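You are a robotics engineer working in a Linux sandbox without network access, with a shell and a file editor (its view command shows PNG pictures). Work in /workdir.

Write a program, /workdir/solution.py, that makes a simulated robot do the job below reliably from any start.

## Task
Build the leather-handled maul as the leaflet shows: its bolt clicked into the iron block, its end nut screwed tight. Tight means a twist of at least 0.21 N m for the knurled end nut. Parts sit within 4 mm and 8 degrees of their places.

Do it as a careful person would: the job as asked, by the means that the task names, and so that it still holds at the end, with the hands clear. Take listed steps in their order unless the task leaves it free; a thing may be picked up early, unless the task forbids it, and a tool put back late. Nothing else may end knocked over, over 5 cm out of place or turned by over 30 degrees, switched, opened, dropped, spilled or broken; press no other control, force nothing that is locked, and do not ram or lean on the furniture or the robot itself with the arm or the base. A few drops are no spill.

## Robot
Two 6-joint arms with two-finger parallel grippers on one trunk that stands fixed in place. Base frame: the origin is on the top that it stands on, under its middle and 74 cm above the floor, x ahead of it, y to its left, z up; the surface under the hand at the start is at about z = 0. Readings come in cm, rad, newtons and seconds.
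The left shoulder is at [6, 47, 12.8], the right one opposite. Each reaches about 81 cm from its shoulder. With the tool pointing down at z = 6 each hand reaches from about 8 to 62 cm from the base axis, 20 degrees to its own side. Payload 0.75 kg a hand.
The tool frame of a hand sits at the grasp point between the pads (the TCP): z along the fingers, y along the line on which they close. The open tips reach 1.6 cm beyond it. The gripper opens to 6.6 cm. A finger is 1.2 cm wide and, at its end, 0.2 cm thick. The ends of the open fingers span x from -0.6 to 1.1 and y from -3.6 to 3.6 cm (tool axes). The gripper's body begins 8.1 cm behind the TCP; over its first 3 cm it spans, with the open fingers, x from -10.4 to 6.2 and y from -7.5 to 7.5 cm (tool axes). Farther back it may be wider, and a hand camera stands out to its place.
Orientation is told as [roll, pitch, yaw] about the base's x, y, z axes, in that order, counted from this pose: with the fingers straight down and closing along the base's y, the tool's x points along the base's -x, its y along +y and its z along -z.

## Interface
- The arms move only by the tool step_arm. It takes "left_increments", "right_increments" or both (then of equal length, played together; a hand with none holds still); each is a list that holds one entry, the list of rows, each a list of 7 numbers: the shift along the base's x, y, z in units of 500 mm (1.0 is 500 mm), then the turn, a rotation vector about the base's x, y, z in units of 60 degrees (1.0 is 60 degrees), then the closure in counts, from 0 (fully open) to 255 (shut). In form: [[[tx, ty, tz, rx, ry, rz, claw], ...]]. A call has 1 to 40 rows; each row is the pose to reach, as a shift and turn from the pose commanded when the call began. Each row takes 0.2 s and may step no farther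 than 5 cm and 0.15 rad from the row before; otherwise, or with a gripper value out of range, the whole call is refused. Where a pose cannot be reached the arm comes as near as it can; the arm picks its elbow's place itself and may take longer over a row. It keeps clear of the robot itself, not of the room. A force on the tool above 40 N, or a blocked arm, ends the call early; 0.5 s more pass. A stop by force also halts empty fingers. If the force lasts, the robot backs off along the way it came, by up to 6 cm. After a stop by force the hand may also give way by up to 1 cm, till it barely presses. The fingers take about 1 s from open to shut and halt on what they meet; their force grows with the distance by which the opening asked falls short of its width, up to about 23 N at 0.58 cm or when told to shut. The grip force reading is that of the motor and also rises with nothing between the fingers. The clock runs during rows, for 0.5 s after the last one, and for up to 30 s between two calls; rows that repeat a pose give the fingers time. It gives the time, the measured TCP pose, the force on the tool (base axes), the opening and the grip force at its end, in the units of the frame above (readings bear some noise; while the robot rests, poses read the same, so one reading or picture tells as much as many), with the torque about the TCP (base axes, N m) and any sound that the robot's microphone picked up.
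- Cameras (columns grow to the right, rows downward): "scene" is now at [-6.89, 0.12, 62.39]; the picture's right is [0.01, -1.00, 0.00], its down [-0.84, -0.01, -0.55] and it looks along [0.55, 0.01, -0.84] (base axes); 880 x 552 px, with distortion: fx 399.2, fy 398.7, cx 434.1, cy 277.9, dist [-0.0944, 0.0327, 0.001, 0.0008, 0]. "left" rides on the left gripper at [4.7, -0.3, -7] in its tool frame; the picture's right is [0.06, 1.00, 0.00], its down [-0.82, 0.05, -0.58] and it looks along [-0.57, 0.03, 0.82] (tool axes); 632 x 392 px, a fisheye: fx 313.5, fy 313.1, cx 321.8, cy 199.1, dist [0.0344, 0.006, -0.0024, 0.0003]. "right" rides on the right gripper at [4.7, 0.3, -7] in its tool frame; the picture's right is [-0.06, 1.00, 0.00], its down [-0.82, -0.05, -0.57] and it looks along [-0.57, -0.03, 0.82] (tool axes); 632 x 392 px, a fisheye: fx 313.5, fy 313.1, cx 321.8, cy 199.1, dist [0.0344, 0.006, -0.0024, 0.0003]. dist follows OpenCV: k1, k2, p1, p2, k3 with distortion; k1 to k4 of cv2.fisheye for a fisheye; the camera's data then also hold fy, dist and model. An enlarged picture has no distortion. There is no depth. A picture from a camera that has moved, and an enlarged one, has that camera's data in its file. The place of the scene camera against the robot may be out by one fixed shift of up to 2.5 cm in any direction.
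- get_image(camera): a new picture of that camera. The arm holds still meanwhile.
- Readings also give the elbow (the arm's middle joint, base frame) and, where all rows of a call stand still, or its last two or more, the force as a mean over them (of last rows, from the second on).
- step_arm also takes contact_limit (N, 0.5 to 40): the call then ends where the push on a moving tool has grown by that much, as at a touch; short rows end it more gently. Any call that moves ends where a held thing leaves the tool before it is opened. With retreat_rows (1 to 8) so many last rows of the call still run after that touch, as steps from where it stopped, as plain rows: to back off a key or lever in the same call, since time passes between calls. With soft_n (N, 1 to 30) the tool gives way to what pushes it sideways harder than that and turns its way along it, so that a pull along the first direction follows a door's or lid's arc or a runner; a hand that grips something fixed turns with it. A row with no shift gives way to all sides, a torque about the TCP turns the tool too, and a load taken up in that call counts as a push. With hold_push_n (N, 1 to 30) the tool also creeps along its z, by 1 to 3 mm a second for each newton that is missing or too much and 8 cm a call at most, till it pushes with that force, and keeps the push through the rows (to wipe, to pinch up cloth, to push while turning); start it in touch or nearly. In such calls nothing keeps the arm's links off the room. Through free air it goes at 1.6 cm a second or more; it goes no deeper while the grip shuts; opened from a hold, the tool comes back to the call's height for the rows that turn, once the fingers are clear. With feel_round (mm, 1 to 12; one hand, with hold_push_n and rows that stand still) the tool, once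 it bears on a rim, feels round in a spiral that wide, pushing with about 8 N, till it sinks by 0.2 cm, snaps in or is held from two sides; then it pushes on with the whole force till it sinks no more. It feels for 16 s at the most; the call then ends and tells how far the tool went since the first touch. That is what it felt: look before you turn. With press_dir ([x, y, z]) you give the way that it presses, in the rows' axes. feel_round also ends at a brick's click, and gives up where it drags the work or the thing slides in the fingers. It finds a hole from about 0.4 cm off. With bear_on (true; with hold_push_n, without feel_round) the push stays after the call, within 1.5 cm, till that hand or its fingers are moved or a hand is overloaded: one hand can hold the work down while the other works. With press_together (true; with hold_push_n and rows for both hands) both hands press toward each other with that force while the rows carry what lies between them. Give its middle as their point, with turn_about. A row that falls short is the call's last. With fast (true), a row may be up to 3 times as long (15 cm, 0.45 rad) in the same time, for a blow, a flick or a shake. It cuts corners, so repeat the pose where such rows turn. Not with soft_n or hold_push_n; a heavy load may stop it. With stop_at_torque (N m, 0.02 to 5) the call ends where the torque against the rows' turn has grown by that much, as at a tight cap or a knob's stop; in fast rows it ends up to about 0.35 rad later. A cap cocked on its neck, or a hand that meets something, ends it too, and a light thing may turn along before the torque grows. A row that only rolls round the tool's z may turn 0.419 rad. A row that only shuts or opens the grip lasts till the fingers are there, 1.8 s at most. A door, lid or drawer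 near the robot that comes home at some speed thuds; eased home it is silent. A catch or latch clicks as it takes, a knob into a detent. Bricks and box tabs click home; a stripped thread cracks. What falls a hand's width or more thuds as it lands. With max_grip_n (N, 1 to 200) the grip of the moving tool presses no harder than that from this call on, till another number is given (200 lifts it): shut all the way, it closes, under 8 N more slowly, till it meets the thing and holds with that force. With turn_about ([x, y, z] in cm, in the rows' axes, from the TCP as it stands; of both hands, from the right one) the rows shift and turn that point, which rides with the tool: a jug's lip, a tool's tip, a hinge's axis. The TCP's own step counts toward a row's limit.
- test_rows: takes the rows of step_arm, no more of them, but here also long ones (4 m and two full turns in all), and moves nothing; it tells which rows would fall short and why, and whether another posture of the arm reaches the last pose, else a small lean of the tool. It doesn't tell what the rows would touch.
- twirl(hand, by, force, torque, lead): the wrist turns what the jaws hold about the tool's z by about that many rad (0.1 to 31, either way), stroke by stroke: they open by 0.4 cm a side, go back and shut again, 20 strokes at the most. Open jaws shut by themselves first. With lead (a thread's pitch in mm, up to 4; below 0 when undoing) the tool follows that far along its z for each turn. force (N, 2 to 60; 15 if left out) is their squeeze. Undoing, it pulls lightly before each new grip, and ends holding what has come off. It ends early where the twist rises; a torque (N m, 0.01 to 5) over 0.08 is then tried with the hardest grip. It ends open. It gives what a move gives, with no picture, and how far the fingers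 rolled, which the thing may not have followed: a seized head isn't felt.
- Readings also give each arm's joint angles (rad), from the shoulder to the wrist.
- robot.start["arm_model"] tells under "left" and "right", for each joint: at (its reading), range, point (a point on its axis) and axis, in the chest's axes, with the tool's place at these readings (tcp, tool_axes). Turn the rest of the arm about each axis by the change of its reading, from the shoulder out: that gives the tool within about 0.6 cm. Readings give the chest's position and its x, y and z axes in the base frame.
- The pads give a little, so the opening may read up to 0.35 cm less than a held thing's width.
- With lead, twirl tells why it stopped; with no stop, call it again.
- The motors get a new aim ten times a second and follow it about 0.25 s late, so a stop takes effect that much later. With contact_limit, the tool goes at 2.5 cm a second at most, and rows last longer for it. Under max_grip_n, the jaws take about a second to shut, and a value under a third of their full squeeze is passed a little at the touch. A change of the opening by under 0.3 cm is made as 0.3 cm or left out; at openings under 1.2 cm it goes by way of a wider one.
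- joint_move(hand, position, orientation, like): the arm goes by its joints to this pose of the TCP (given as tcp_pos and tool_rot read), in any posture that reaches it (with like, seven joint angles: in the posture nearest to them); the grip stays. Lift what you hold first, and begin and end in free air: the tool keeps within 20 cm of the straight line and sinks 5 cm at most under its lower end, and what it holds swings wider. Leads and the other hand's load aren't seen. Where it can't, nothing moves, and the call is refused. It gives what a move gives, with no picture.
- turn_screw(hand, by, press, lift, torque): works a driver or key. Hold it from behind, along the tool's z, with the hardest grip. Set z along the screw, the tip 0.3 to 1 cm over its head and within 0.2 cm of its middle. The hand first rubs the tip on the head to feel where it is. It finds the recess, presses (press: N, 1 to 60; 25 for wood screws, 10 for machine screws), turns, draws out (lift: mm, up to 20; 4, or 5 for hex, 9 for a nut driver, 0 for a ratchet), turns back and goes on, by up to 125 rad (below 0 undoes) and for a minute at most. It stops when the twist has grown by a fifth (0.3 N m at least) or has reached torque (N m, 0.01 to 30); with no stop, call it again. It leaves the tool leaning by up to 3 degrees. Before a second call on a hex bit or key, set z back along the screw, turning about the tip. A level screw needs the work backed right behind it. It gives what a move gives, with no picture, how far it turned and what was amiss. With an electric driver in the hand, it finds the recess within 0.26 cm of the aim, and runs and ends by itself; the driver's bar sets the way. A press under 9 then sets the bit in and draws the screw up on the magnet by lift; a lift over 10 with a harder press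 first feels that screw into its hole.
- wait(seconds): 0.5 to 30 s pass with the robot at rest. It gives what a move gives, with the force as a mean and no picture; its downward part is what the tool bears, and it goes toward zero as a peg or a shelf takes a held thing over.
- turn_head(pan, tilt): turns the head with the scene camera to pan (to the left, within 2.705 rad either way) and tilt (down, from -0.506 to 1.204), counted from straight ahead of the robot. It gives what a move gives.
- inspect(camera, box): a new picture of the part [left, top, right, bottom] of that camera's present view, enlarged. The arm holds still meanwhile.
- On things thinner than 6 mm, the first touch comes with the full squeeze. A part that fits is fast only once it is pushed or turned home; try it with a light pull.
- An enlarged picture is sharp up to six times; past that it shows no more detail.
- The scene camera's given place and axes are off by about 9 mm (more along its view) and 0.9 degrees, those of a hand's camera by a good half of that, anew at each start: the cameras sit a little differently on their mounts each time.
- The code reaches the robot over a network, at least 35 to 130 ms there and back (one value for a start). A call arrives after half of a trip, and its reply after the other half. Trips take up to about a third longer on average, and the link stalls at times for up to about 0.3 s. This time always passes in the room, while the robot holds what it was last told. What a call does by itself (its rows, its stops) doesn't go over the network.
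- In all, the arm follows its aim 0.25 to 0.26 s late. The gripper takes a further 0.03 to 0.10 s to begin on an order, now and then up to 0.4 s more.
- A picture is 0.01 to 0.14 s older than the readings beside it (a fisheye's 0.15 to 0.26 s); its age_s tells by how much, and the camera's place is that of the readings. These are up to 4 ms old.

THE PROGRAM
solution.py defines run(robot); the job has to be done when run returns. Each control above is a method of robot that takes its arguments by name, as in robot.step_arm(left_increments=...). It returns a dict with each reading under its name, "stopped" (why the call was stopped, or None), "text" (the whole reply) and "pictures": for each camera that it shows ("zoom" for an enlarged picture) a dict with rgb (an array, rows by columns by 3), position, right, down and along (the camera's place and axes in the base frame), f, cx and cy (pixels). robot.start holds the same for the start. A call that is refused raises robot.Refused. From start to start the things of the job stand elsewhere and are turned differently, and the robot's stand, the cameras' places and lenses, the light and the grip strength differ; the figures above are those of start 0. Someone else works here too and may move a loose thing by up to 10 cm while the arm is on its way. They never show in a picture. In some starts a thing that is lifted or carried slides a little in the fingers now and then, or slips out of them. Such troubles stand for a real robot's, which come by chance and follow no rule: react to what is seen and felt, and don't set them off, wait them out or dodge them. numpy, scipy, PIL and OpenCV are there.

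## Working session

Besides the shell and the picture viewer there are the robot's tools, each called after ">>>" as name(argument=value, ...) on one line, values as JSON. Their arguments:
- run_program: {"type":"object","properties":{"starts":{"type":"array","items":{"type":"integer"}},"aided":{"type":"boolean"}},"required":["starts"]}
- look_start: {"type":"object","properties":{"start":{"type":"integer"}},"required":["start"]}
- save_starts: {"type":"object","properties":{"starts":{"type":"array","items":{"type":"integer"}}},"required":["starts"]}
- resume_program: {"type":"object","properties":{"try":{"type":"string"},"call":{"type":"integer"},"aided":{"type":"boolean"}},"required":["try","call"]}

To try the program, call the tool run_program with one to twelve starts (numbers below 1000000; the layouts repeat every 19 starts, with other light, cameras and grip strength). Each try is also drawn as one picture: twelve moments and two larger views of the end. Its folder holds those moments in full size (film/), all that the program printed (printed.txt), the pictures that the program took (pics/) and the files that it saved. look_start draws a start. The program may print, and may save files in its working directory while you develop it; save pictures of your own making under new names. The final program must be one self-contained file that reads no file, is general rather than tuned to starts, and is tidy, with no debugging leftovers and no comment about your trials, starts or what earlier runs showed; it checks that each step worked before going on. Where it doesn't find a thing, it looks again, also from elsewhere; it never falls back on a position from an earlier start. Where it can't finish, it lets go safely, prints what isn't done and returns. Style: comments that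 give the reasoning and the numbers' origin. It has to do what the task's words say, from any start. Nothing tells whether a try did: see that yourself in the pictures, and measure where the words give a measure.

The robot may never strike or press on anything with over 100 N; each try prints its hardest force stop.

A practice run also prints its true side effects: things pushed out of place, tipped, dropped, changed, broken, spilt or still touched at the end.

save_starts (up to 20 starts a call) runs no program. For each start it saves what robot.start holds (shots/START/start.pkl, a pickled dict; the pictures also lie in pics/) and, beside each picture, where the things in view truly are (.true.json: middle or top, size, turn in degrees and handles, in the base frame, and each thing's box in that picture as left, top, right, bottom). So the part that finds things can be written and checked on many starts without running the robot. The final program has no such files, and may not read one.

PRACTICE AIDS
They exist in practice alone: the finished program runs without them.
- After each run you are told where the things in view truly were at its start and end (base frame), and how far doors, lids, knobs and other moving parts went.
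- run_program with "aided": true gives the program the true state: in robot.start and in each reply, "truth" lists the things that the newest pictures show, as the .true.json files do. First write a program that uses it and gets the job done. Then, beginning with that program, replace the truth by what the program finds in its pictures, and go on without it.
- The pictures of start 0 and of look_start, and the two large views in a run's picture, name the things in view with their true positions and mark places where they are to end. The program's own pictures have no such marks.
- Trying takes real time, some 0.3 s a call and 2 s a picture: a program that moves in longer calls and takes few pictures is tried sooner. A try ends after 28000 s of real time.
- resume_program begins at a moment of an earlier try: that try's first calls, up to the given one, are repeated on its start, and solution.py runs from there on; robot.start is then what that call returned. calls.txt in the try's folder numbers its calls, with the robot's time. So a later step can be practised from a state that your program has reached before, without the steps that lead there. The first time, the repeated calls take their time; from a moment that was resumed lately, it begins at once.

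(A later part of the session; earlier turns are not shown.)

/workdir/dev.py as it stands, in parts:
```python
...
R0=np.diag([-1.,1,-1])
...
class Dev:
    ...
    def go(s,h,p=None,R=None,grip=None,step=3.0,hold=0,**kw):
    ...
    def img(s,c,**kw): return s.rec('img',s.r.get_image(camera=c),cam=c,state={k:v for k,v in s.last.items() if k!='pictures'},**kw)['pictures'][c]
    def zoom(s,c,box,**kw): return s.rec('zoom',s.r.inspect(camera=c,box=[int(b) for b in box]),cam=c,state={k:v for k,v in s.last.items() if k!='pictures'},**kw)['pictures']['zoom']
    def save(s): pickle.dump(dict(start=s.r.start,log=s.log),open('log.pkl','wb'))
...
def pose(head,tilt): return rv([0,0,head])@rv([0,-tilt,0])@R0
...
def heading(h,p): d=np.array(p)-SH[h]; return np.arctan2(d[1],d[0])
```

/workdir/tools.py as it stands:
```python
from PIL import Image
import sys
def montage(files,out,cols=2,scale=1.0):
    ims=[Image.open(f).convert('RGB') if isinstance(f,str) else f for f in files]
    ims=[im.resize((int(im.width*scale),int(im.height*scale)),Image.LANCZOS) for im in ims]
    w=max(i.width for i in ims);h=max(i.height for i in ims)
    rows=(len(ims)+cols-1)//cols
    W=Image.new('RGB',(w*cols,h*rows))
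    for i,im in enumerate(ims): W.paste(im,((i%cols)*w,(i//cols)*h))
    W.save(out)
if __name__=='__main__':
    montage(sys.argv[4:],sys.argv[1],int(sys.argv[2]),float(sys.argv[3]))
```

View /workdir/tmp/a.png

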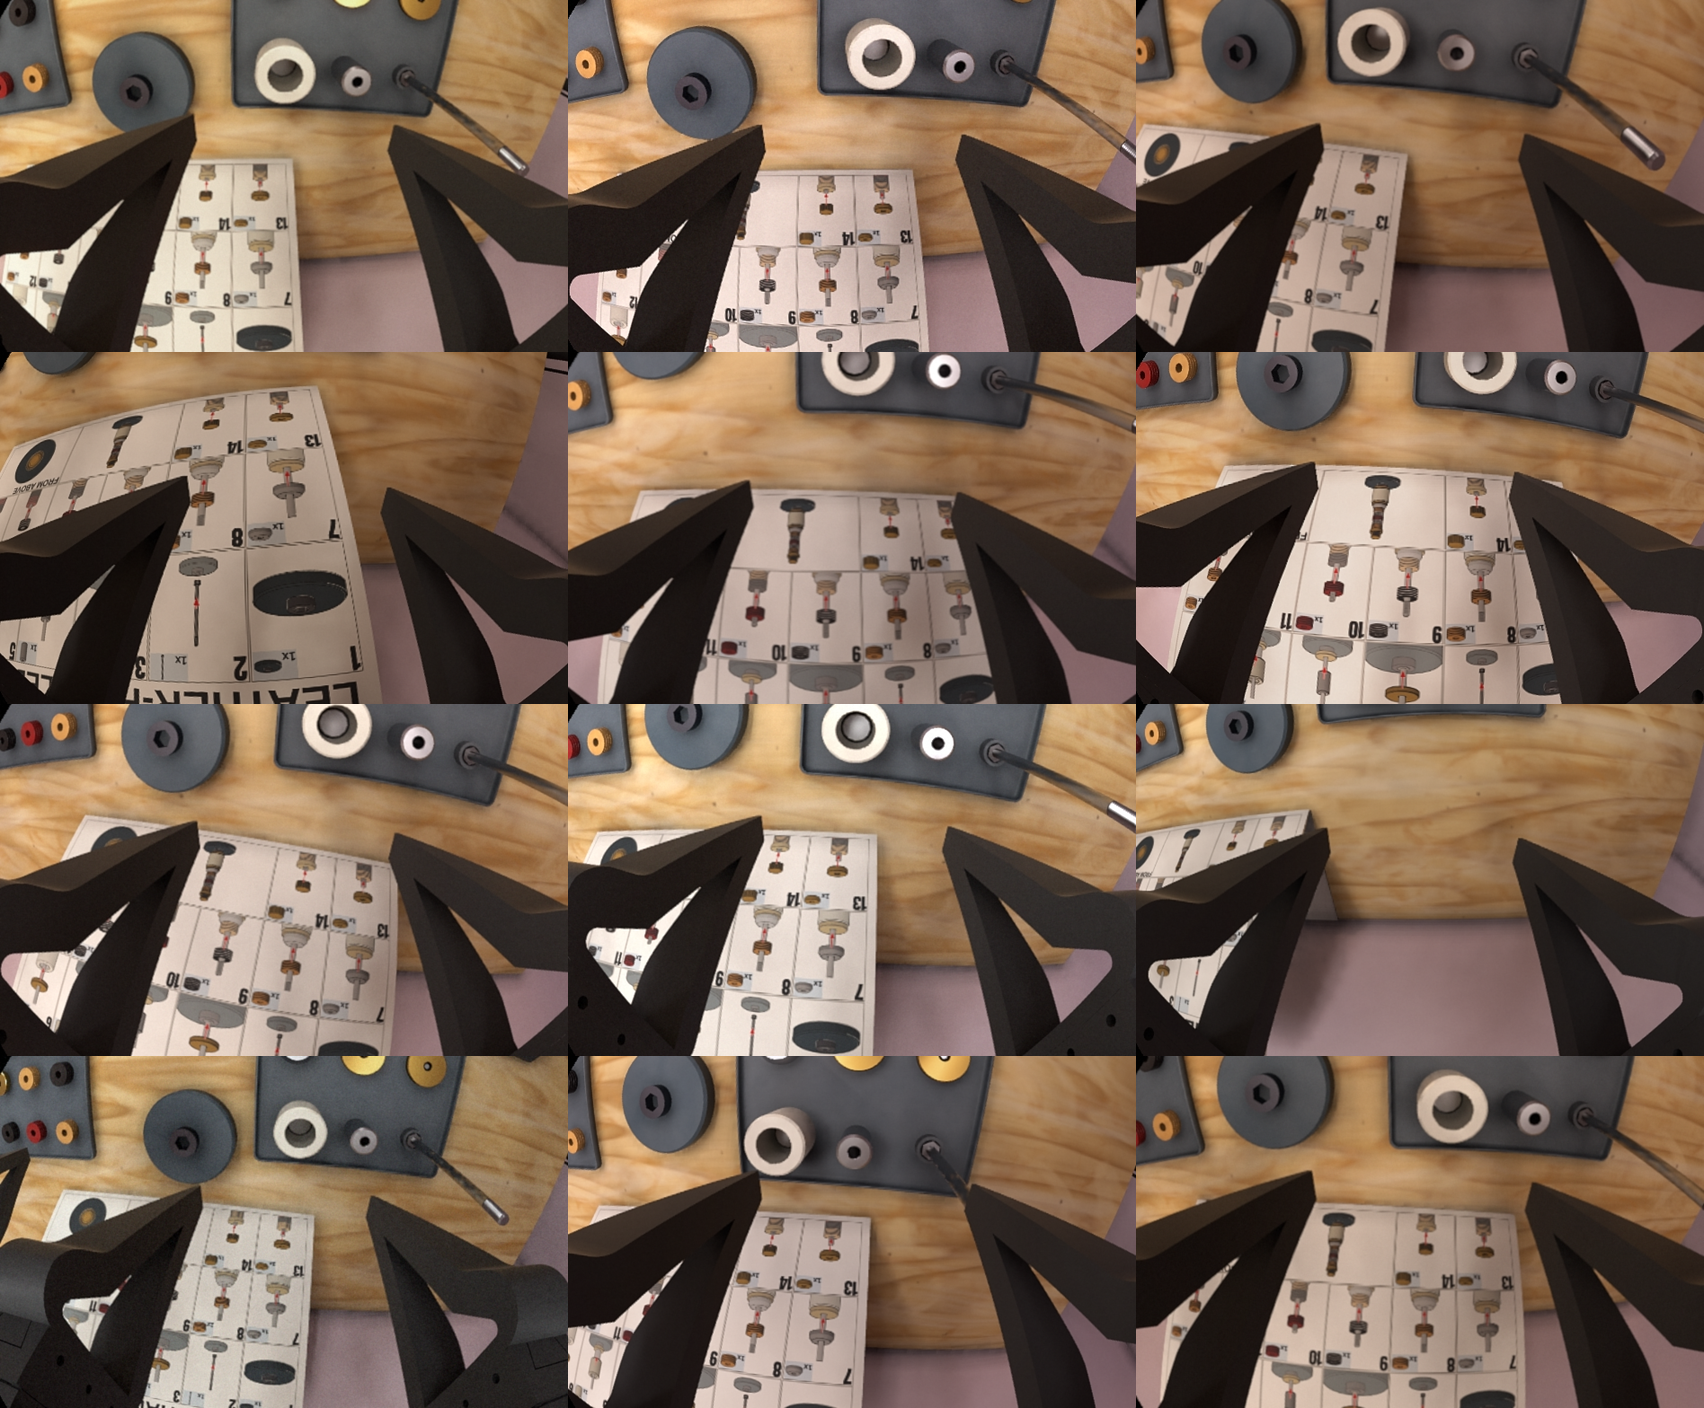

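```bash
cd /workdir; cat > vis.py <<'EOF'
import numpy as np, cv2
from scipy.spatial.transform import Rotation as Rot
def rv(v): return Rot.from_rotvec(v).as_matrix()
def unit(v): return np.asarray(v,float)/np.linalg.norm(v,axis=-1,keepdims=True)
def ortho(M):
    u,_,vt=np.linalg.svd(M); return u@vt
class View:
    def __init__(s,pic):
        s.rgb=np.asarray(pic['rgb']); s.f=np.array([pic['f'],pic.get('fy',pic['f'])]); s.c=np.array([pic['cx'],pic['cy']])
        s.model=pic.get('model'); s.dist=np.array(pic.get('dist',[]),float)
        s.R=ortho(np.array([pic['right'],pic['down'],pic['along']]).T); s.t=np.array(pic['position'],float)
        s._img={}
    def project(s,P):
        X=(np.asarray(P,float)-s.t)@s.R
        if s.model=='fisheye':
            r=np.maximum(np.hypot(X[...,0],X[...,1]),1e-9); th=np.arctan2(r,X[...,2]); k=s.dist; t2=th*th
            xy=X[...,:2]*(th*(1+t2*(k[0]+t2*(k[1]+t2*(k[2]+t2*k[3]))))/r)[...,None]
        else:
            xy=X[...,:2]/np.maximum(X[...,2:],1e-3)
            if s.model=='radial':
                k1,k2,p1,p2,k3=s.dist; x,y=xy[...,0],xy[...,1]; r2=x*x+y*y; g=1+r2*(k1+r2*(k2+r2*k3))
                xy=np.stack([x*g+2*p1*x*y+p2*(r2+2*x*x),y*g+p1*(r2+2*y*y)+2*p2*x*y],-1)
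        return xy*s.f+s.c
    def ray(s,px):
        xy=((np.asarray(px,float)-s.c)/s.f).reshape(-1,1,2)
        if s.model=='fisheye': xy=cv2.fisheye.undistortPoints(xy,np.eye(3),s.dist)
        elif s.model=='radial': xy=cv2.undistortPoints(xy,np.eye(3),s.dist)
        d=unit(np.c_[xy.reshape(-1,2),np.ones(len(xy))])@s.R.T
        return d.reshape(np.shape(px)[:-1]+(3,))
EOF
cat > exp.py <<'EOF'
def run(robot):
    d=Dev(robot)
    T=robot.start['truth']; T=T['things'] if isinstance(T,dict) else T
    def th(n): return [np.array(t['centre']) for t in T if n in t['name']]
    for h,sg in(('left',1),('right',-1)):
        d.go(h,d.cmd[h][0]*[1,1,0]+[0,0,28],R0); d.go(h,[22,22*sg,30],R0)
    robot.turn_head(pan=0.0,tilt=0.8)
    v=View(d.img('scene'))
    def zo(cam,v,P,rad,**kw):
        c=v.project(P); r=max(rad*v.f[0]/np.linalg.norm(P-v.t),v.rgb.shape[0]/12); H,W=v.rgb.shape[:2]
        return d.zoom(cam,[max(0,c[0]-r*1.6),max(0,c[1]-r),min(W,c[0]+r*1.6),min(H,c[1]+r)],**kw)
    h='left'; P=np.array([20,0,36.]); los=unit(P-v.t)
    d.go('right',[22,-32,30],R0)
    z=np.array([0,-1.,0]); y=unit(los-z*(los@z)); R=np.array([np.cross(-y,z),-y,z]).T
    if R[2,0]>0: R=R@np.diag([-1,-1,1])
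    d.go(h,P,R,hold=5); zo('scene',v,P+[0,3,0],4,tag='side'); zo('scene',v,P+[0,6,0],11,tag='side')
    R2=R@rv([0,0,np.pi/2])
    if R2[:,0]@los<0: R2=R@rv([0,0,-np.pi/2])
    d.go(h,P,R2,hold=5); zo('scene',v,P+[0,3,0],6,tag='top')
    for g in(0,40,80,120,160,200,255,0):
        d.go(h,grip=g,hold=7); 
        if g in(120,255): zo('scene',v,P+[0,3,0],6,tag='top')
    d.go(h,[20,15,25],pose(-1.5,0.0),hold=3)
    d.go(h,[14,12,12],pose(-1.9,0.0),hold=3)
    for g in(0,60,120,180,255,0):
        d.go(h,grip=g,hold=7); d.img(h,tag='finger')
    d.go(h,[22,22,28],R0)
    for h,sg,tg in(('left',1,th('plate')+th('ferrule')+th('iron')),('right',-1,th('ring')+th('pommel')+th('nut')+th('iron'))):
        for i,p in enumerate(tg):
            if h=='left' and i==len(tg)-1: d.go(h,[22,5,20],pose(-1.2,0.7))
            for dh,tl,D in((0,45,7),(0.5*(-1)**i,20,12)):
                if h=='left' and i<2 and tl==20: dh=0.0
                R=pose(heading(h,p)+dh,np.radians(tl))
                d.go(h,p-R[:,2]*D+[0,0,1],R,hold=4)
                w=View(d.img(h,tag='cal'))
                if tl==45: zo(h,w,p,3.5,tag='close')
        d.go(h,[20,10*sg,22],R0); d.go(h,[22,25*sg,30],R0)
    d.save()
EOF
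cat dev.py vis.py exp.py > solution.py
```

```text
(no output)
```

>>> run_program(starts=[0], aided=true)

```text
start 0: the program ran to its end; ended at 145 s after 102 calls; force stops 0; side effects: none; picture: runs/006_start0/film.png
truly, at the start (base frame, cm): iron block middle [37.7, -1.3, 1.8], turned 153.0 degrees; nylon maul head middle [35.6, 14.7, 3.2], turned -91.0 degrees; brass end plate middle [26.5, 29.3, 0.9], turned -91.0 degrees; brass end plate middle [26.4, 21.3, 0.9], turned -91.0 degrees; silver ferrule middle [26.3, 13.8, 1.2], turned -91.0 degrees; steel core weight middle [35.9, 21.7, 3.1], turned -91.0 degrees; tan leather grip ring middle [34.8, -16.5, 1.2], turned -90.0 degrees; black leather grip ring middle [26.3, -16.5, 1.2], turned -90.0 degrees; black leather grip ring middle [34.8, -30.5, 1.2], turned -90.0 degrees; red leather grip ring middle [34.8, -23.5, 1.2], turned -90.0 degrees; tan leather grip ring middle [26.3, -23.5, 1.2], turned -90.0 degrees; brass pommel middle [26.3, -31.0, 1.1], turned -90.0 degrees; long hex bolt middle [36.0, 29.2, 10.6], turned -91.0 degrees; knurled end nut middle [30.8, -37.0, 1.4], turned -90.0 degrees; head parts tray middle [30.9, 21.8, 0.9], turned -91.0 degrees; grip parts tray middle [30.3, -26.5, 0.7], turned -90.0 degrees
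truly, at the end (base frame, cm): iron block middle [37.7, -1.3, 1.8], turned 153.0 degrees; nylon maul head middle [35.6, 14.7, 3.2], turned -91.0 degrees; brass end plate middle [26.5, 29.3, 0.9], turned -91.0 degrees; brass end plate middle [26.4, 21.3, 0.9], turned -91.0 degrees; silver ferrule middle [26.3, 13.8, 1.2], turned -91.0 degrees; steel core weight middle [35.9, 21.7, 3.1], turned -91.0 degrees; tan leather grip ring middle [34.8, -16.5, 1.2], turned -90.0 degrees; black leather grip ring middle [26.3, -16.5, 1.2], turned -90.0 degrees; black leather grip ring middle [34.8, -30.5, 1.2], turned -90.0 degrees; red leather grip ring middle [34.8, -23.5, 1.2], turned -90.0 degrees; tan leather grip ring middle [26.3, -23.5, 1.2], turned -90.0 degrees; brass pommel middle [26.3, -31.0, 1.1], turned -90.0 degrees; long hex bolt middle [36.0, 29.2, 10.6], turned -91.0 degrees; knurled end nut middle [30.8, -37.0, 1.4], turned -90.0 degrees; head parts tray middle [30.9, 21.8, 0.9], turned -91.0 degrees; grip parts tray middle [30.3, -26.5, 0.7], turned -90.0 degrees
```

```bash
cd /workdir; R=$(ls -d runs/* | tail -1); echo $R; python3 -c "
from dev import *
import tools
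from PIL import Image
L=pickle.load(open('$R/log.pkl','rb'))
def ims(tags): return [Image.fromarray(list(e['r']['pictures'].values())[0]['rgb']) for e in L['log'] if e.get('tag') in tags]
tools.montage(ims(['side','top'])[:4],'tmp/a.png',2,1)
tools.montage(ims(['close']),'tmp/b.png',3,0.9)
print([(e['r']['left_finger_gap']) for e in L['log'] if e['kind']=='go'][5:25])
print(L['log'][-10]['r'].keys())
"
```

```text
runs/006_start0
[6.6, 6.6, 6.6, 5.6, 4.5, 3.5, 2.5, 1.4, 0.0, 6.55, 6.55, 6.55, 6.55, 5.05, 3.45, 1.95, 0.0, 6.6, 6.6, 6.6]
dict_keys(['stopped', 'text', '2.48 times; it has an f, cx and cy of its own', 'truth', 'pictures'])
```

View /workdir/tmp/a.png

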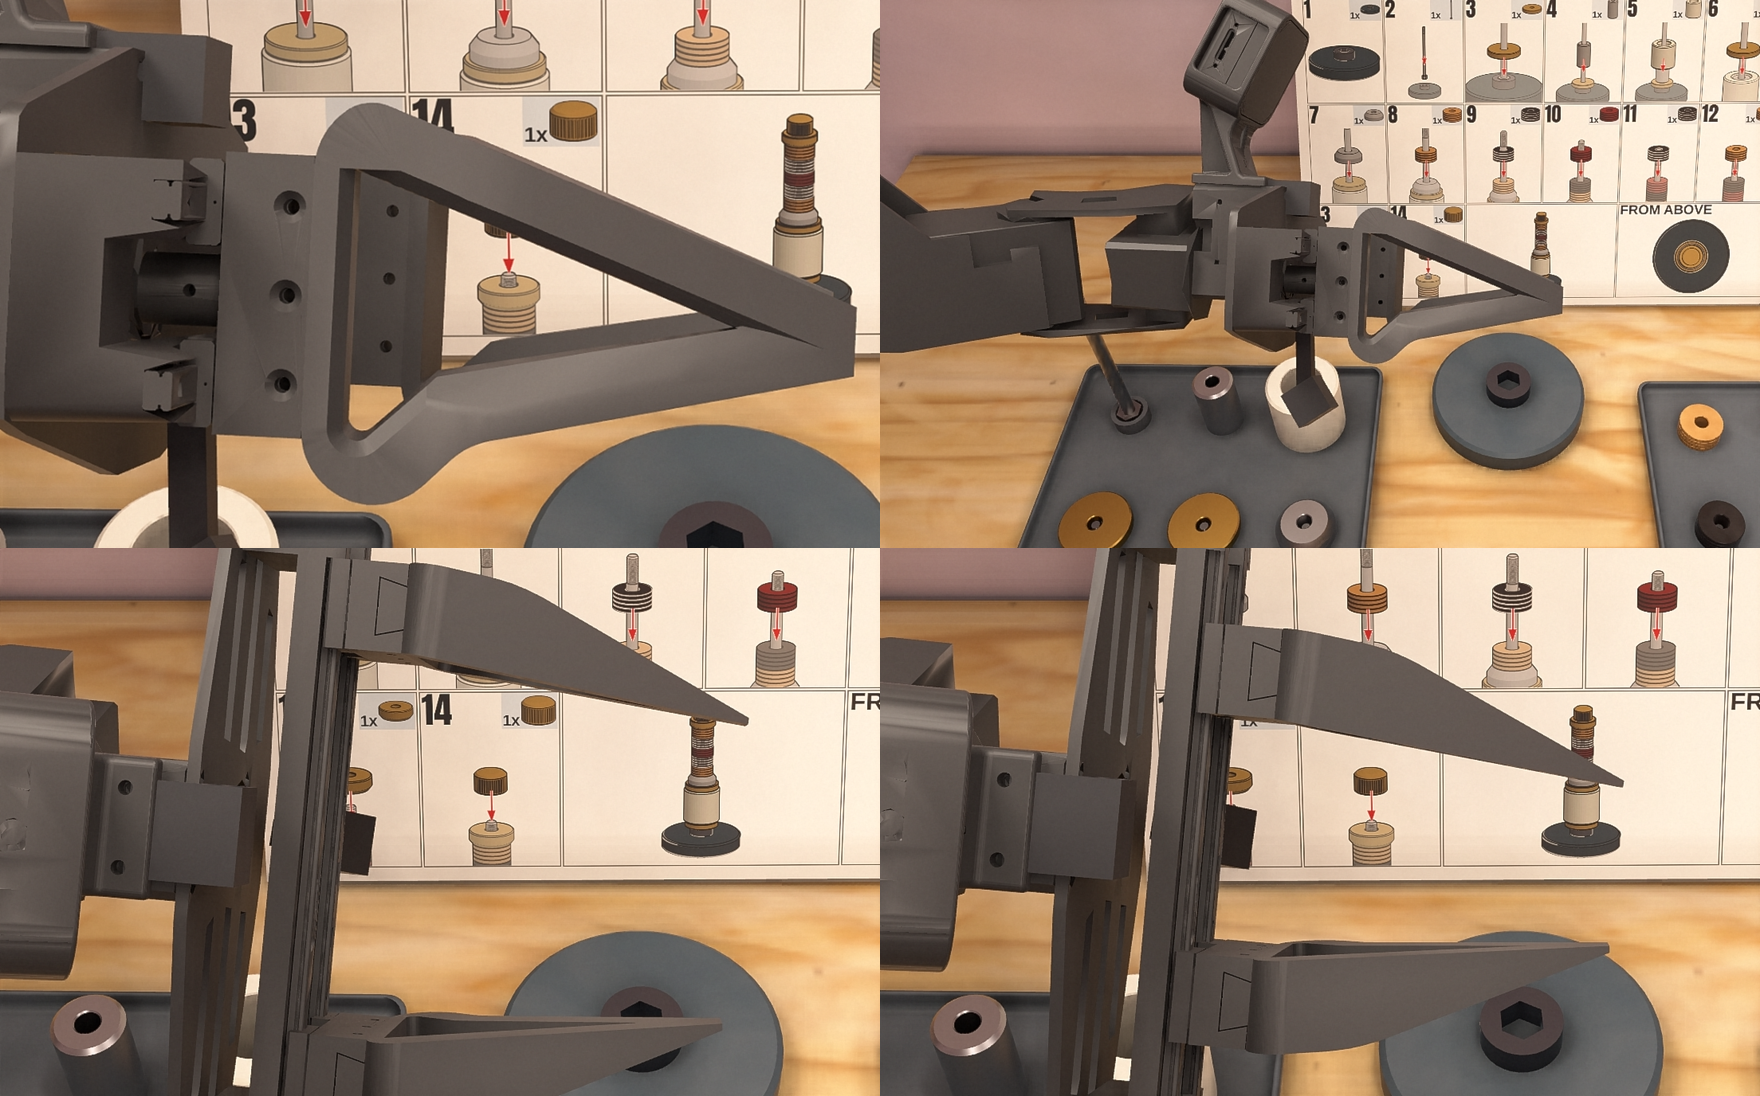

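View /workdir/tmp/b.png

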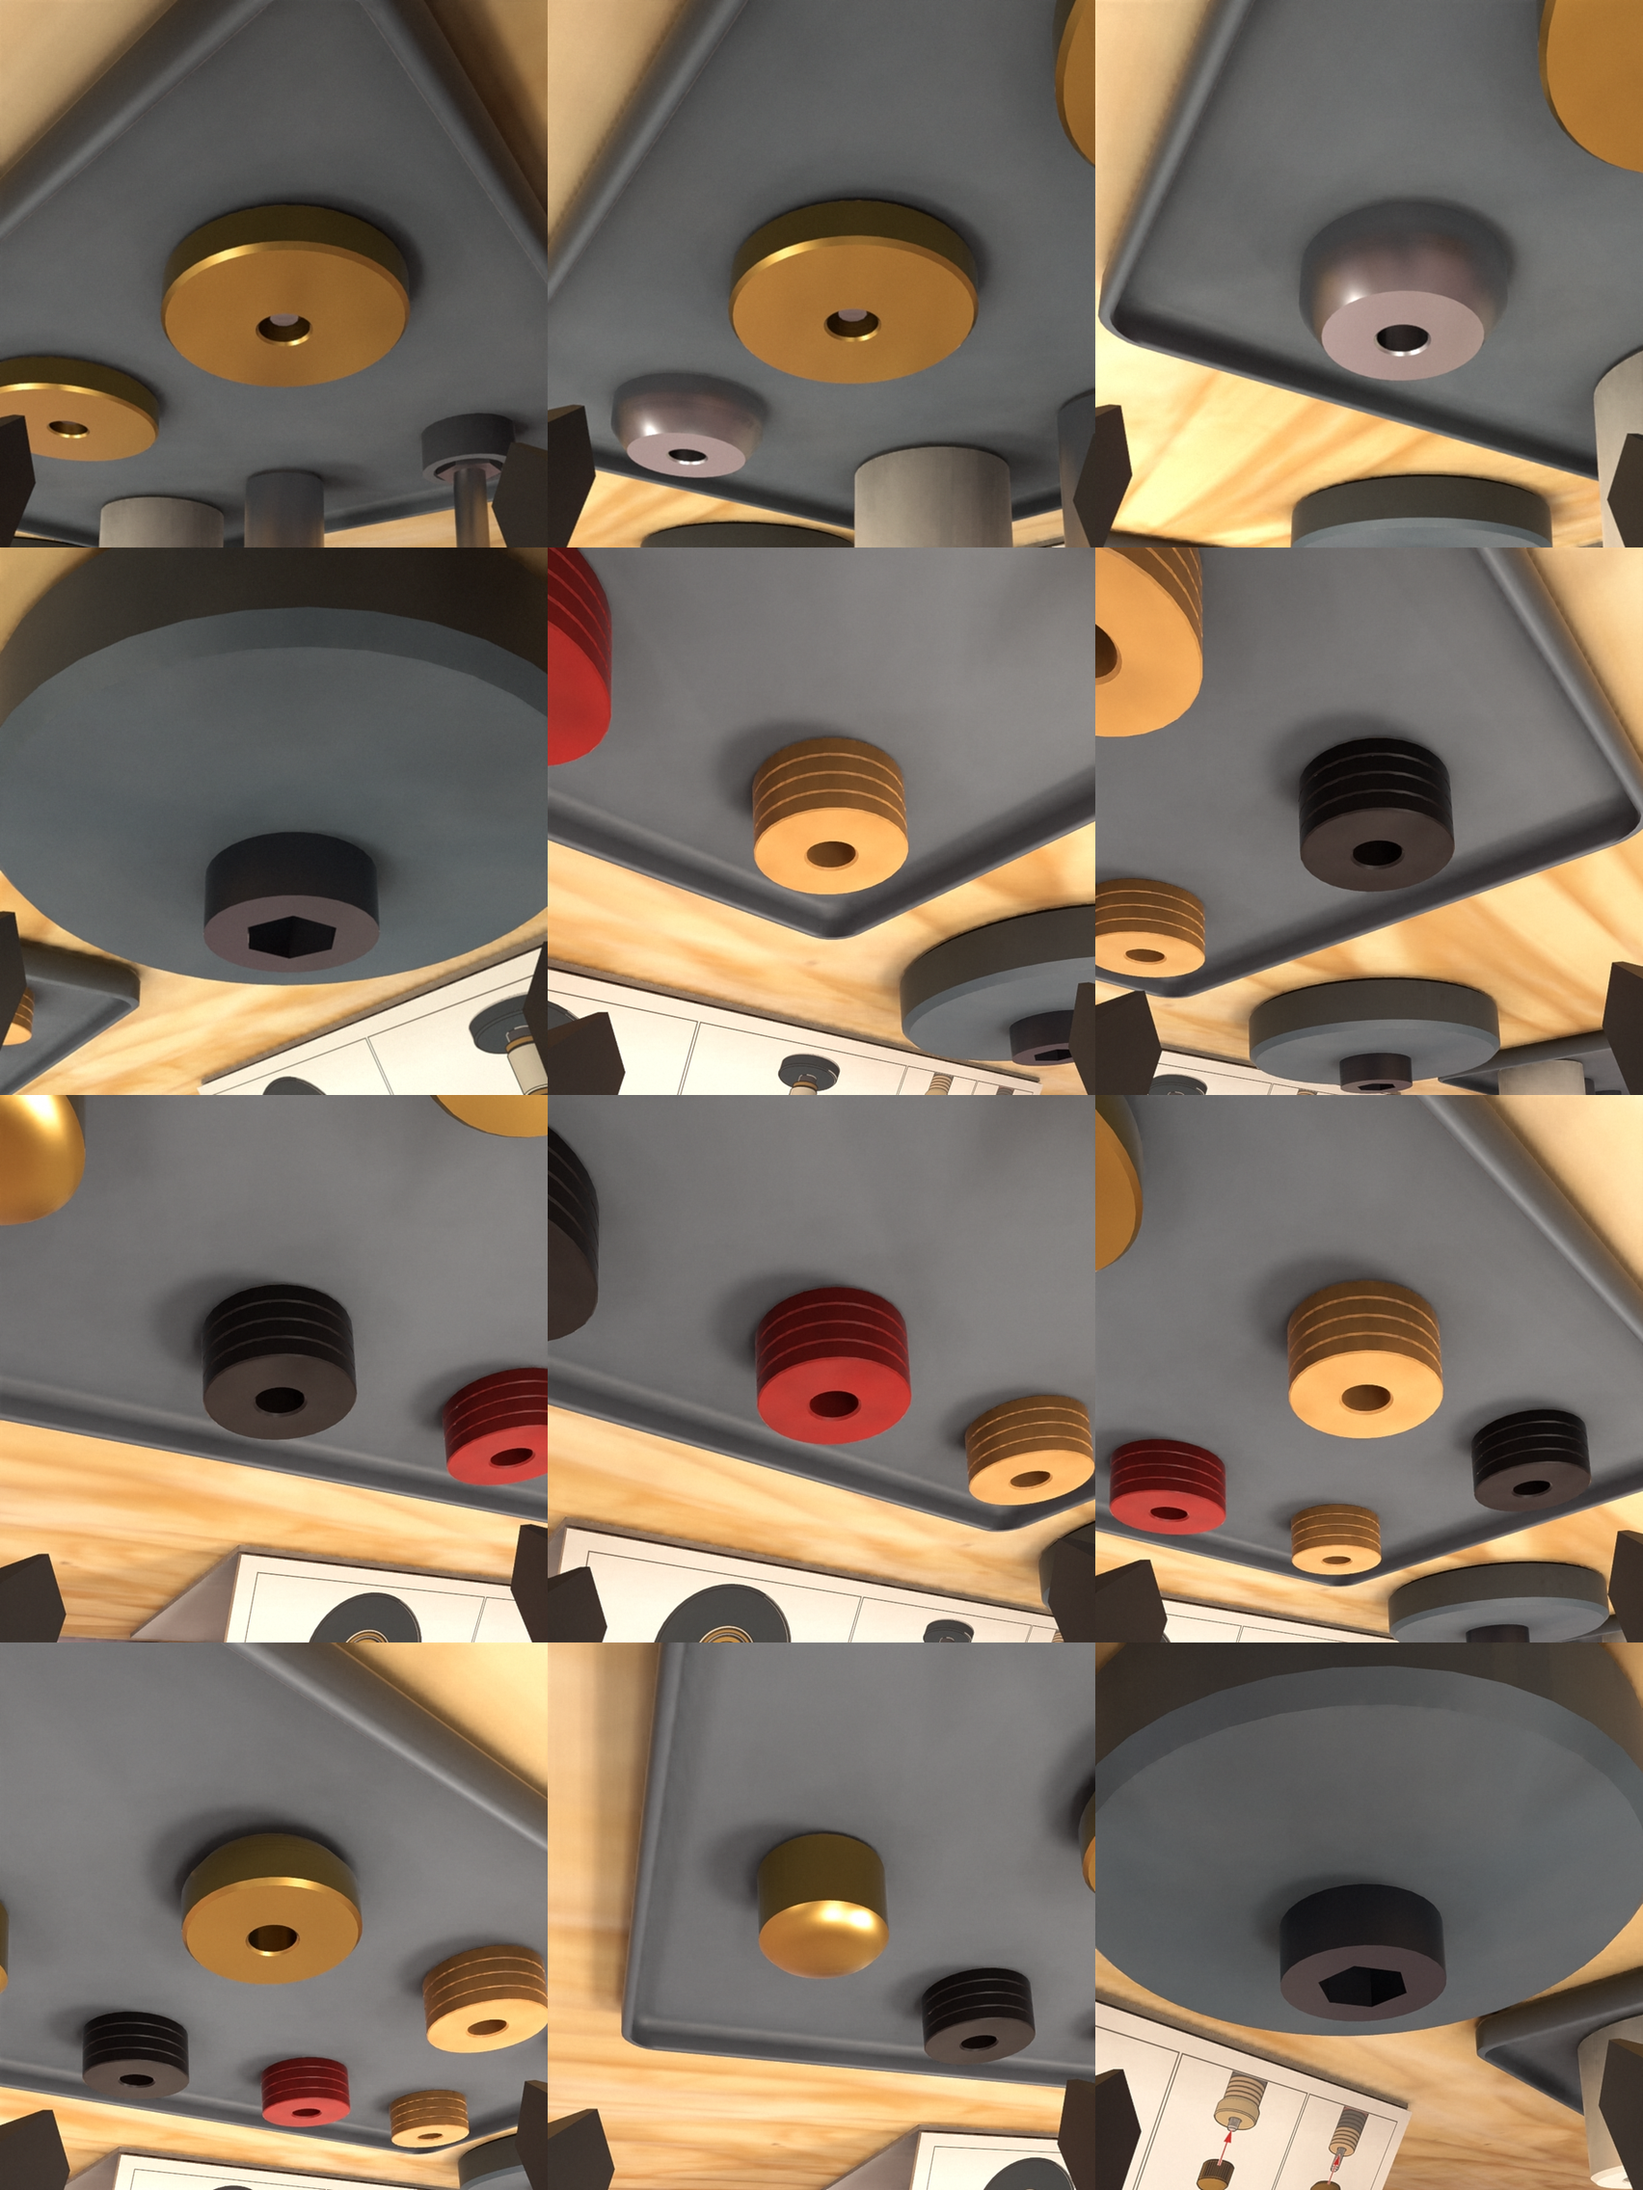

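```bash
cd /workdir; cat >> vis.py <<'EOF'
    def smooth(s,blur):
        if blur not in s._img:
            s._img[blur]=cv2.GaussianBlur(np.log(s.rgb.astype(np.float32)+25.0),(0,0),blur)
        return s._img[blur]
    def inside(s,px,margin=3):
        H,W=s.rgb.shape[:2]
        return (px[...,0]>margin)&(px[...,0]<W-1-margin)&(px[...,1]>margin)&(px[...,1]<H-1-margin)
    def sample(s,img,px):
        px=np.asarray(px,np.float32); m=px.reshape(-1,px.shape[-2],2)
        out=cv2.remap(img,m,None,cv2.INTER_LINEAR,borderMode=cv2.BORDER_REPLICATE)
        return out.reshape(px.shape[:-1]+img.shape[2:])

def turned_outline(profile,eye,step,grooves=()):
    """Edges of a turned part seen from eye (own frame, axis z). Returns points, tangents, is-silhouette."""
    pr=np.array(profile,float); d=np.diff(pr,axis=0); nrm=unit(np.c_[d[:,1],-d[:,0]])
    rho,az=np.hypot(eye[0],eye[1]),np.arctan2(eye[1],eye[0])
    P,T,S=[],[],[]
    lo,hi=pr[:,1].min(),pr[:,1].max()
    def circle(r,z,faces):
        n=max(16,int(2*np.pi*r/step)); a=(np.arange(n)+.5)*2*np.pi/n
        front=np.array([nr*(rho*np.cos(a)-r)+nz*(eye[2]-z)>0 for nr,nz in faces])
        ok=front.any(0); a=a[ok]+az
        P.append(np.c_[r*np.cos(a),r*np.sin(a),np.full(len(a),z)]); T.append(np.c_[-np.sin(a),np.cos(a),0*a]); S.append(~front.all(0)[ok])
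    for k in range(1,len(pr)-1):
        r,z=pr[k]; faces=nrm[k-1:k+1]
        if faces[:,0].min()<-0.1 and not (eye[2]>hi if z>(lo+hi)/2 else eye[2]<lo): continue
        circle(r,z,faces)
    for z in grooves: circle(pr[:,0].max(),z,[(1,0)])
    for k in range(len(d)):
        (r,z),(nr,nz)=pr[k],nrm[k]; L=np.hypot(*d[k])
        if nr<0.3 or L<2*step: continue
        c=(r-nz*(eye[2]-z)/nr)/max(rho,1e-6)
        if abs(c)>=1: continue
        n=int(L/step); u=pr[k]+np.outer((np.arange(n)+.5)/n,d[k])
        for a in(az+np.arccos(c),az-np.arccos(c)):
            P.append(np.c_[u[:,0]*np.cos(a),u[:,0]*np.sin(a),u[:,1]]); S.append(np.ones(n,bool))
            T.append(np.tile([d[k,0]*np.cos(a)/L,d[k,0]*np.sin(a)/L,d[k,1]/L],(n,1)))
    return np.vstack(P),np.vstack(T),np.concatenate(S)

def linearise(view,P,T):
    px=view.project(P); t=unit(view.project(P+1e-3*T)-px+1e-12); n=np.c_[t[:,1],-t[:,0]]
    G=np.stack([((view.project(P+1e-3*e)-px)*n).sum(1)/1e-3 for e in np.eye(3)],1)
    return px,t,n,G

def edge_candidates(view,px,t,n,reach,blur):
    """Offsets and strengths (0..1) of the colour edges on each normal."""
    ds=0.5*blur; m=int(np.ceil(reach/ds))+2; s=np.arange(-m,m+1)*ds
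    line=px[:,None]+s[None,:,None]*n[:,None]; img=view.smooth(blur)
    v=sum(view.sample(img,line+k*blur*t[:,None]) for k in(-1.5,0,1.5))/3
    g=np.linalg.norm(v[:,2:]-v[:,:-2],axis=2)*2.5
    a,b,c=g[:,:-2],g[:,1:-1],g[:,2:]
    peak=(b>a)&(b>=c)
    off=s[2:-2]+ds*np.clip(0.5*(a-c)/np.minimum(a-2*b+c,-1e-9),-.5,.5)
    g0=0.12
    return off,peak*b*b/(b*b+g0*g0)

def em_solve(J,off,e,info,pull,sigmas,w0=None):
    x=np.zeros(J.shape[1])
    for sg in sigmas:
        r=off-(J@x)[:,None]; w=e*np.exp(-0.5*(r/sg)**2); tot=w.sum(1)
        mean=(w*off).sum(1)/(tot+1e-9); W=tot/(tot+0.25)
        if w0 is not None: W=W*w0
        k=1/(sg*sg*6)
        H=k*(J.T*W)@J+info
        x=np.linalg.solve(H,k*(J.T*W)@mean+info@pull)
    r=off-(J@x)[:,None]
    return x,H,(e*np.exp(-0.5*(r/max(sigmas[-1],1.0))**2)).max(1)

def shift_search(view,px,n,reach,blur,scales=(1.0,)):
    img=view.smooth(blur); st=max(1.0,blur*0.8)
    gx=cv2.Sobel(img,cv2.CV_32F,1,0,scale=2.5*blur/8); gy=cv2.Sobel(img,cv2.CV_32F,0,1,scale=2.5*blur/8)
    S=np.dstack([(gx*gx).sum(2),(gx*gy).sum(2),(gy*gy).sum(2)])
    a=np.arange(-reach,reach+st,st); sh=np.stack(np.meshgrid(a,a),-1).reshape(-1,2); sh=sh[np.hypot(*sh.T)<=reach]
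    c=px.mean(0); best=(-1,None,None)
    for k in scales:
        q=view.sample(S,sh[:,None]+(c+(px-c)*k)[None])
        en=q[...,0]*n[:,0]**2+2*q[...,1]*n[:,0]*n[:,1]+q[...,2]*n[:,1]**2; et=q[...,0]+q[...,2]-en
        sc=(en/(en+6*et+0.12**2)).mean(1); i=sc.argmax()
        if sc[i]>best[0]: best=(sc[i],sh[i],k)
    return best

def fit_pose(view,outline,R,t,sig_t,sig_r,search=0.0,scales=(1.0,),reaches=(8,4,2.5)):
    """outline(eye,step) -> P,T in the body frame. sig_t,sig_r: world-frame prior sigmas."""
    R=R.copy(); t=np.array(t,float); R_0,t_0=R.copy(),t.copy()
    info=np.diag(1/np.r_[np.ones(3)*sig_t,np.ones(3)*sig_r]**2)
    def model(step_px):
        eye=R.T@(view.t-t); P,T=outline(eye,step_px*np.linalg.norm(eye)/view.f[0])[:2]
        P=P@R.T+t; T=T@R.T; ok=view.inside(view.project(P))
        return P[ok],T[ok]
    if search:
        P,T=model(7); px,tt,n,G=linearise(view,P,T); c=P.mean(0); D=np.linalg.norm(c-view.t)
        sc,sh,k=shift_search(view,px,n,search*view.f[0]/D,2.5,scales)
        t=t+view.t+view.ray(view.project(c)+sh)*D/k-c
    for reach in reaches:
        P,T=model(4); px,tt,n,G=linearise(view,P,T)
        off,e=edge_candidates(view,px,tt,n,reach,1.0 if reach<6 else 1.5)
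        J=np.c_[G,np.cross(P-t,G)]
        pull=np.r_[t_0-t,Rot.from_matrix(R_0@R.T).as_rotvec()]
        x,H,sup=em_solve(J,off,e,info,pull,np.repeat([reach/2.5,reach/3.5],4))
        t=t+x[:3]; R=rv(x[3:])@R
    return R,t,sup.mean(),np.linalg.inv(H)

def draw(view,P,img=None,col=(0,255,0),k=1):
    img=cv2.resize(view.rgb,None,fx=k,fy=k,interpolation=cv2.INTER_CUBIC) if img is None else img
    for p in (view.project(P)+.5)*k-.5:
        x,y=int(round(p[0])),int(round(p[1]))
        if 0<=x<img.shape[1] and 0<=y<img.shape[0]: img[y,x]=col
    return img
EOF
cat > shapes.py <<'EOF'
import numpy as np
def tube(r,h,c,hole=0.53,hc=0.04): return [(hole,hc+.01),(hole,hc),(hole+hc,0),(r-c,0),(r,c),(r,h-c),(r-c,h),(hole+hc,h),(hole,h-hc),(hole,h-hc-.01)]
def with_hole(side,hole=0.53,hc=0.04):
    h=side[-1][1]; return [(hole,hc+.01),(hole,hc),(hole+hc,0)]+side+[(hole+hc,h),(hole,h-hc),(hole,h-hc-.01)]
SH_={'plate':(lambda p:tube(2.6,p[0],p[1],p[2],p[3]),[0.9,0.1,0.53,0.04]),
'ring':(lambda p:tube(1.7,p[0],p[1],p[2],p[3]),[1.6,0.04,0.53,0.04]),
'core':(lambda p:tube(1.55,p[0],p[1],p[2],p[3]),[5.4,0.15,0.53,0.04]),
'nylon':(lambda p:tube(2.8,p[0],p[1],p[2],p[3]),[5.6,0.2,1.6,0.04]),
'ferrule':(lambda p:with_hole([(2.2,0),(2.2,p[0]),(p[1],p[2])],p[3]),[0.6,1.7,1.5,0.53]),
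'pommel':(lambda p:with_hole([(p[0],0),(2.0,p[1]),(2.0,p[2]-p[3]),(2-p[3],p[2])],p[4]),[1.7,0.4,1.3,0.12,0.53]),
'nut':(lambda p:[(0,0),(1.45,0),(1.45,p[0]),(p[1],1.9),(0,1.9)],[1.6,1.1]),
}
EOF
cat > an2.py <<'EOF'
from dev import *; from vis import *; from shapes import *; import tools,json
from PIL import Image
np.set_printoptions(linewidth=200,suppress=True,precision=3)
L=pickle.load(open('runs/006_start0/log.pkl','rb'))
T=L['start']['truth']; T=T['things'] if isinstance(T,dict) else T
def th(n): return [(n,np.array([*t['centre'][:2],0.4])) for t in T if n in t['name']]
tg=th('plate')+th('ferrule')+th('iron')+th('ring')+th('pommel')+th('nut')+th('iron')
V=[View(e['r']['pictures']['zoom']) for e in L['log'] if e.get('tag')=='close']
def zv(f):
    j=json.load(open(f+'.json')); j['rgb']=np.array(Image.open(f+'.png').convert('RGB')); return View(j)
v=zv('runs/003_start0/pics/013_zoom'); tg+=th('core')+th('nylon'); V+=[v,v]
ims=[]
for (n,p),v in zip(tg,V):
    if n=='iron': continue
    fn,par=SH_[n]; par=np.array(par); par0=par.copy()
    gr=(.4,.8,1.2) if n=='ring' else ()
    R,t,sup,C=fit_pose(v,lambda e,s:turned_outline(fn(par),e,s,gr),np.eye(3),p,2.0,0.1,search=2.5,scales=(.9,.95,1,1.05,1.1))
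    for it,reach in enumerate((6,4,3,2.5,2.5)):
        eye=R.T@(v.t-t); st=3*np.linalg.norm(eye)/v.f[0]
        P,Tt,S=turned_outline(fn(par),eye,st,gr); px,tt,nn,G=linearise(v,P@R.T+t,Tt@R.T)
        J=[G,np.cross(P@R.T,G)]
        for k in range(len(par)):
            q=par.copy(); q[k]+=1e-6; P2=turned_outline(fn(q),eye,st,gr)[0]
            J.append((((P2-P)@R.T*G).sum(1)/1e-6)[:,None] if len(P2)==len(P) else np.zeros((len(P),1)))
        off,e=edge_candidates(v,px,tt,nn,reach,1.0)
        x,H,sup=em_solve(np.hstack(J),off,e,np.diag(1/np.r_[[2]*3,[.1]*3,[.2]*len(par)]**2),np.r_[[0]*6,par0-par],np.repeat([reach/2.5,reach/3.5],5))
        t=t+x[:3]; R=rv(x[3:6])@R; par=par+x[6:]
    print(n,'dt',t-p,'tilt',np.degrees(R[:2,2]),'sup %.2f'%sup.mean(),par)
    c=v.project(t+R[:,2]*fn(par)[-1][1]/2).astype(int)
    im=draw(v,P@R.T+t); ims.append(Image.fromarray(im).crop((c[0]-160,c[1]-150,c[0]+160,c[1]+150)))
tools.montage([ims[i] for i in(0,2,3,4,8,9,10,11)],'tmp/a.png',4,1.3)
EOF
python3 an2.py
```

```text
plate dt [-0.281  0.573  0.602] tilt [0.111 3.132] sup 0.85 [0.909 0.103 0.539 0.065]
plate dt [0.132 0.806 0.514] tilt [0.587 2.962] sup 0.84 [0.977 0.102 0.539 0.064]
ferrule dt [0.284 0.844 0.616] tilt [0.584 2.74 ] sup 0.56 [0.651 1.694 1.499 0.549]
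ring dt [-0.087  0.062 -0.534] tilt [1.172 0.401] sup 0.89 [ 1.536 -0.001  0.527  0.017]
ring dt [-0.142  0.007 -0.491] tilt [1.289 0.597] sup 0.81 [ 1.532 -0.003  0.527  0.012]
ring dt [ 0.023  0.12  -0.612] tilt [1.369 0.058] sup 0.80 [ 1.534 -0.003  0.528  0.012]
ring dt [-0.15   0.216 -0.499] tilt [1.466 0.172] sup 0.86 [ 1.533 -0.002  0.528  0.011]
ring dt [ 0.089 -0.109 -0.634] tilt [1.058 0.525] sup 0.88 [ 1.535 -0.001  0.526  0.015]
pommel dt [ 0.08  -0.075 -0.697] tilt [1.596 0.662] sup 0.74 [1.705 0.379 1.297 0.102 0.546]
nut dt [ 0.151  0.064 -0.746] tilt [1.413 0.054] sup 0.66 [1.602 1.168]
core dt [ 0.169 -1.14  -0.499] tilt [ 0.304 -0.395] sup 0.65 [5.69  0.204 0.535 0.066]
nylon dt [-0.031 -1.261  0.058] tilt [ 0.577 -0.038] sup 0.78 [5.547 0.176 1.607 0.008]
```

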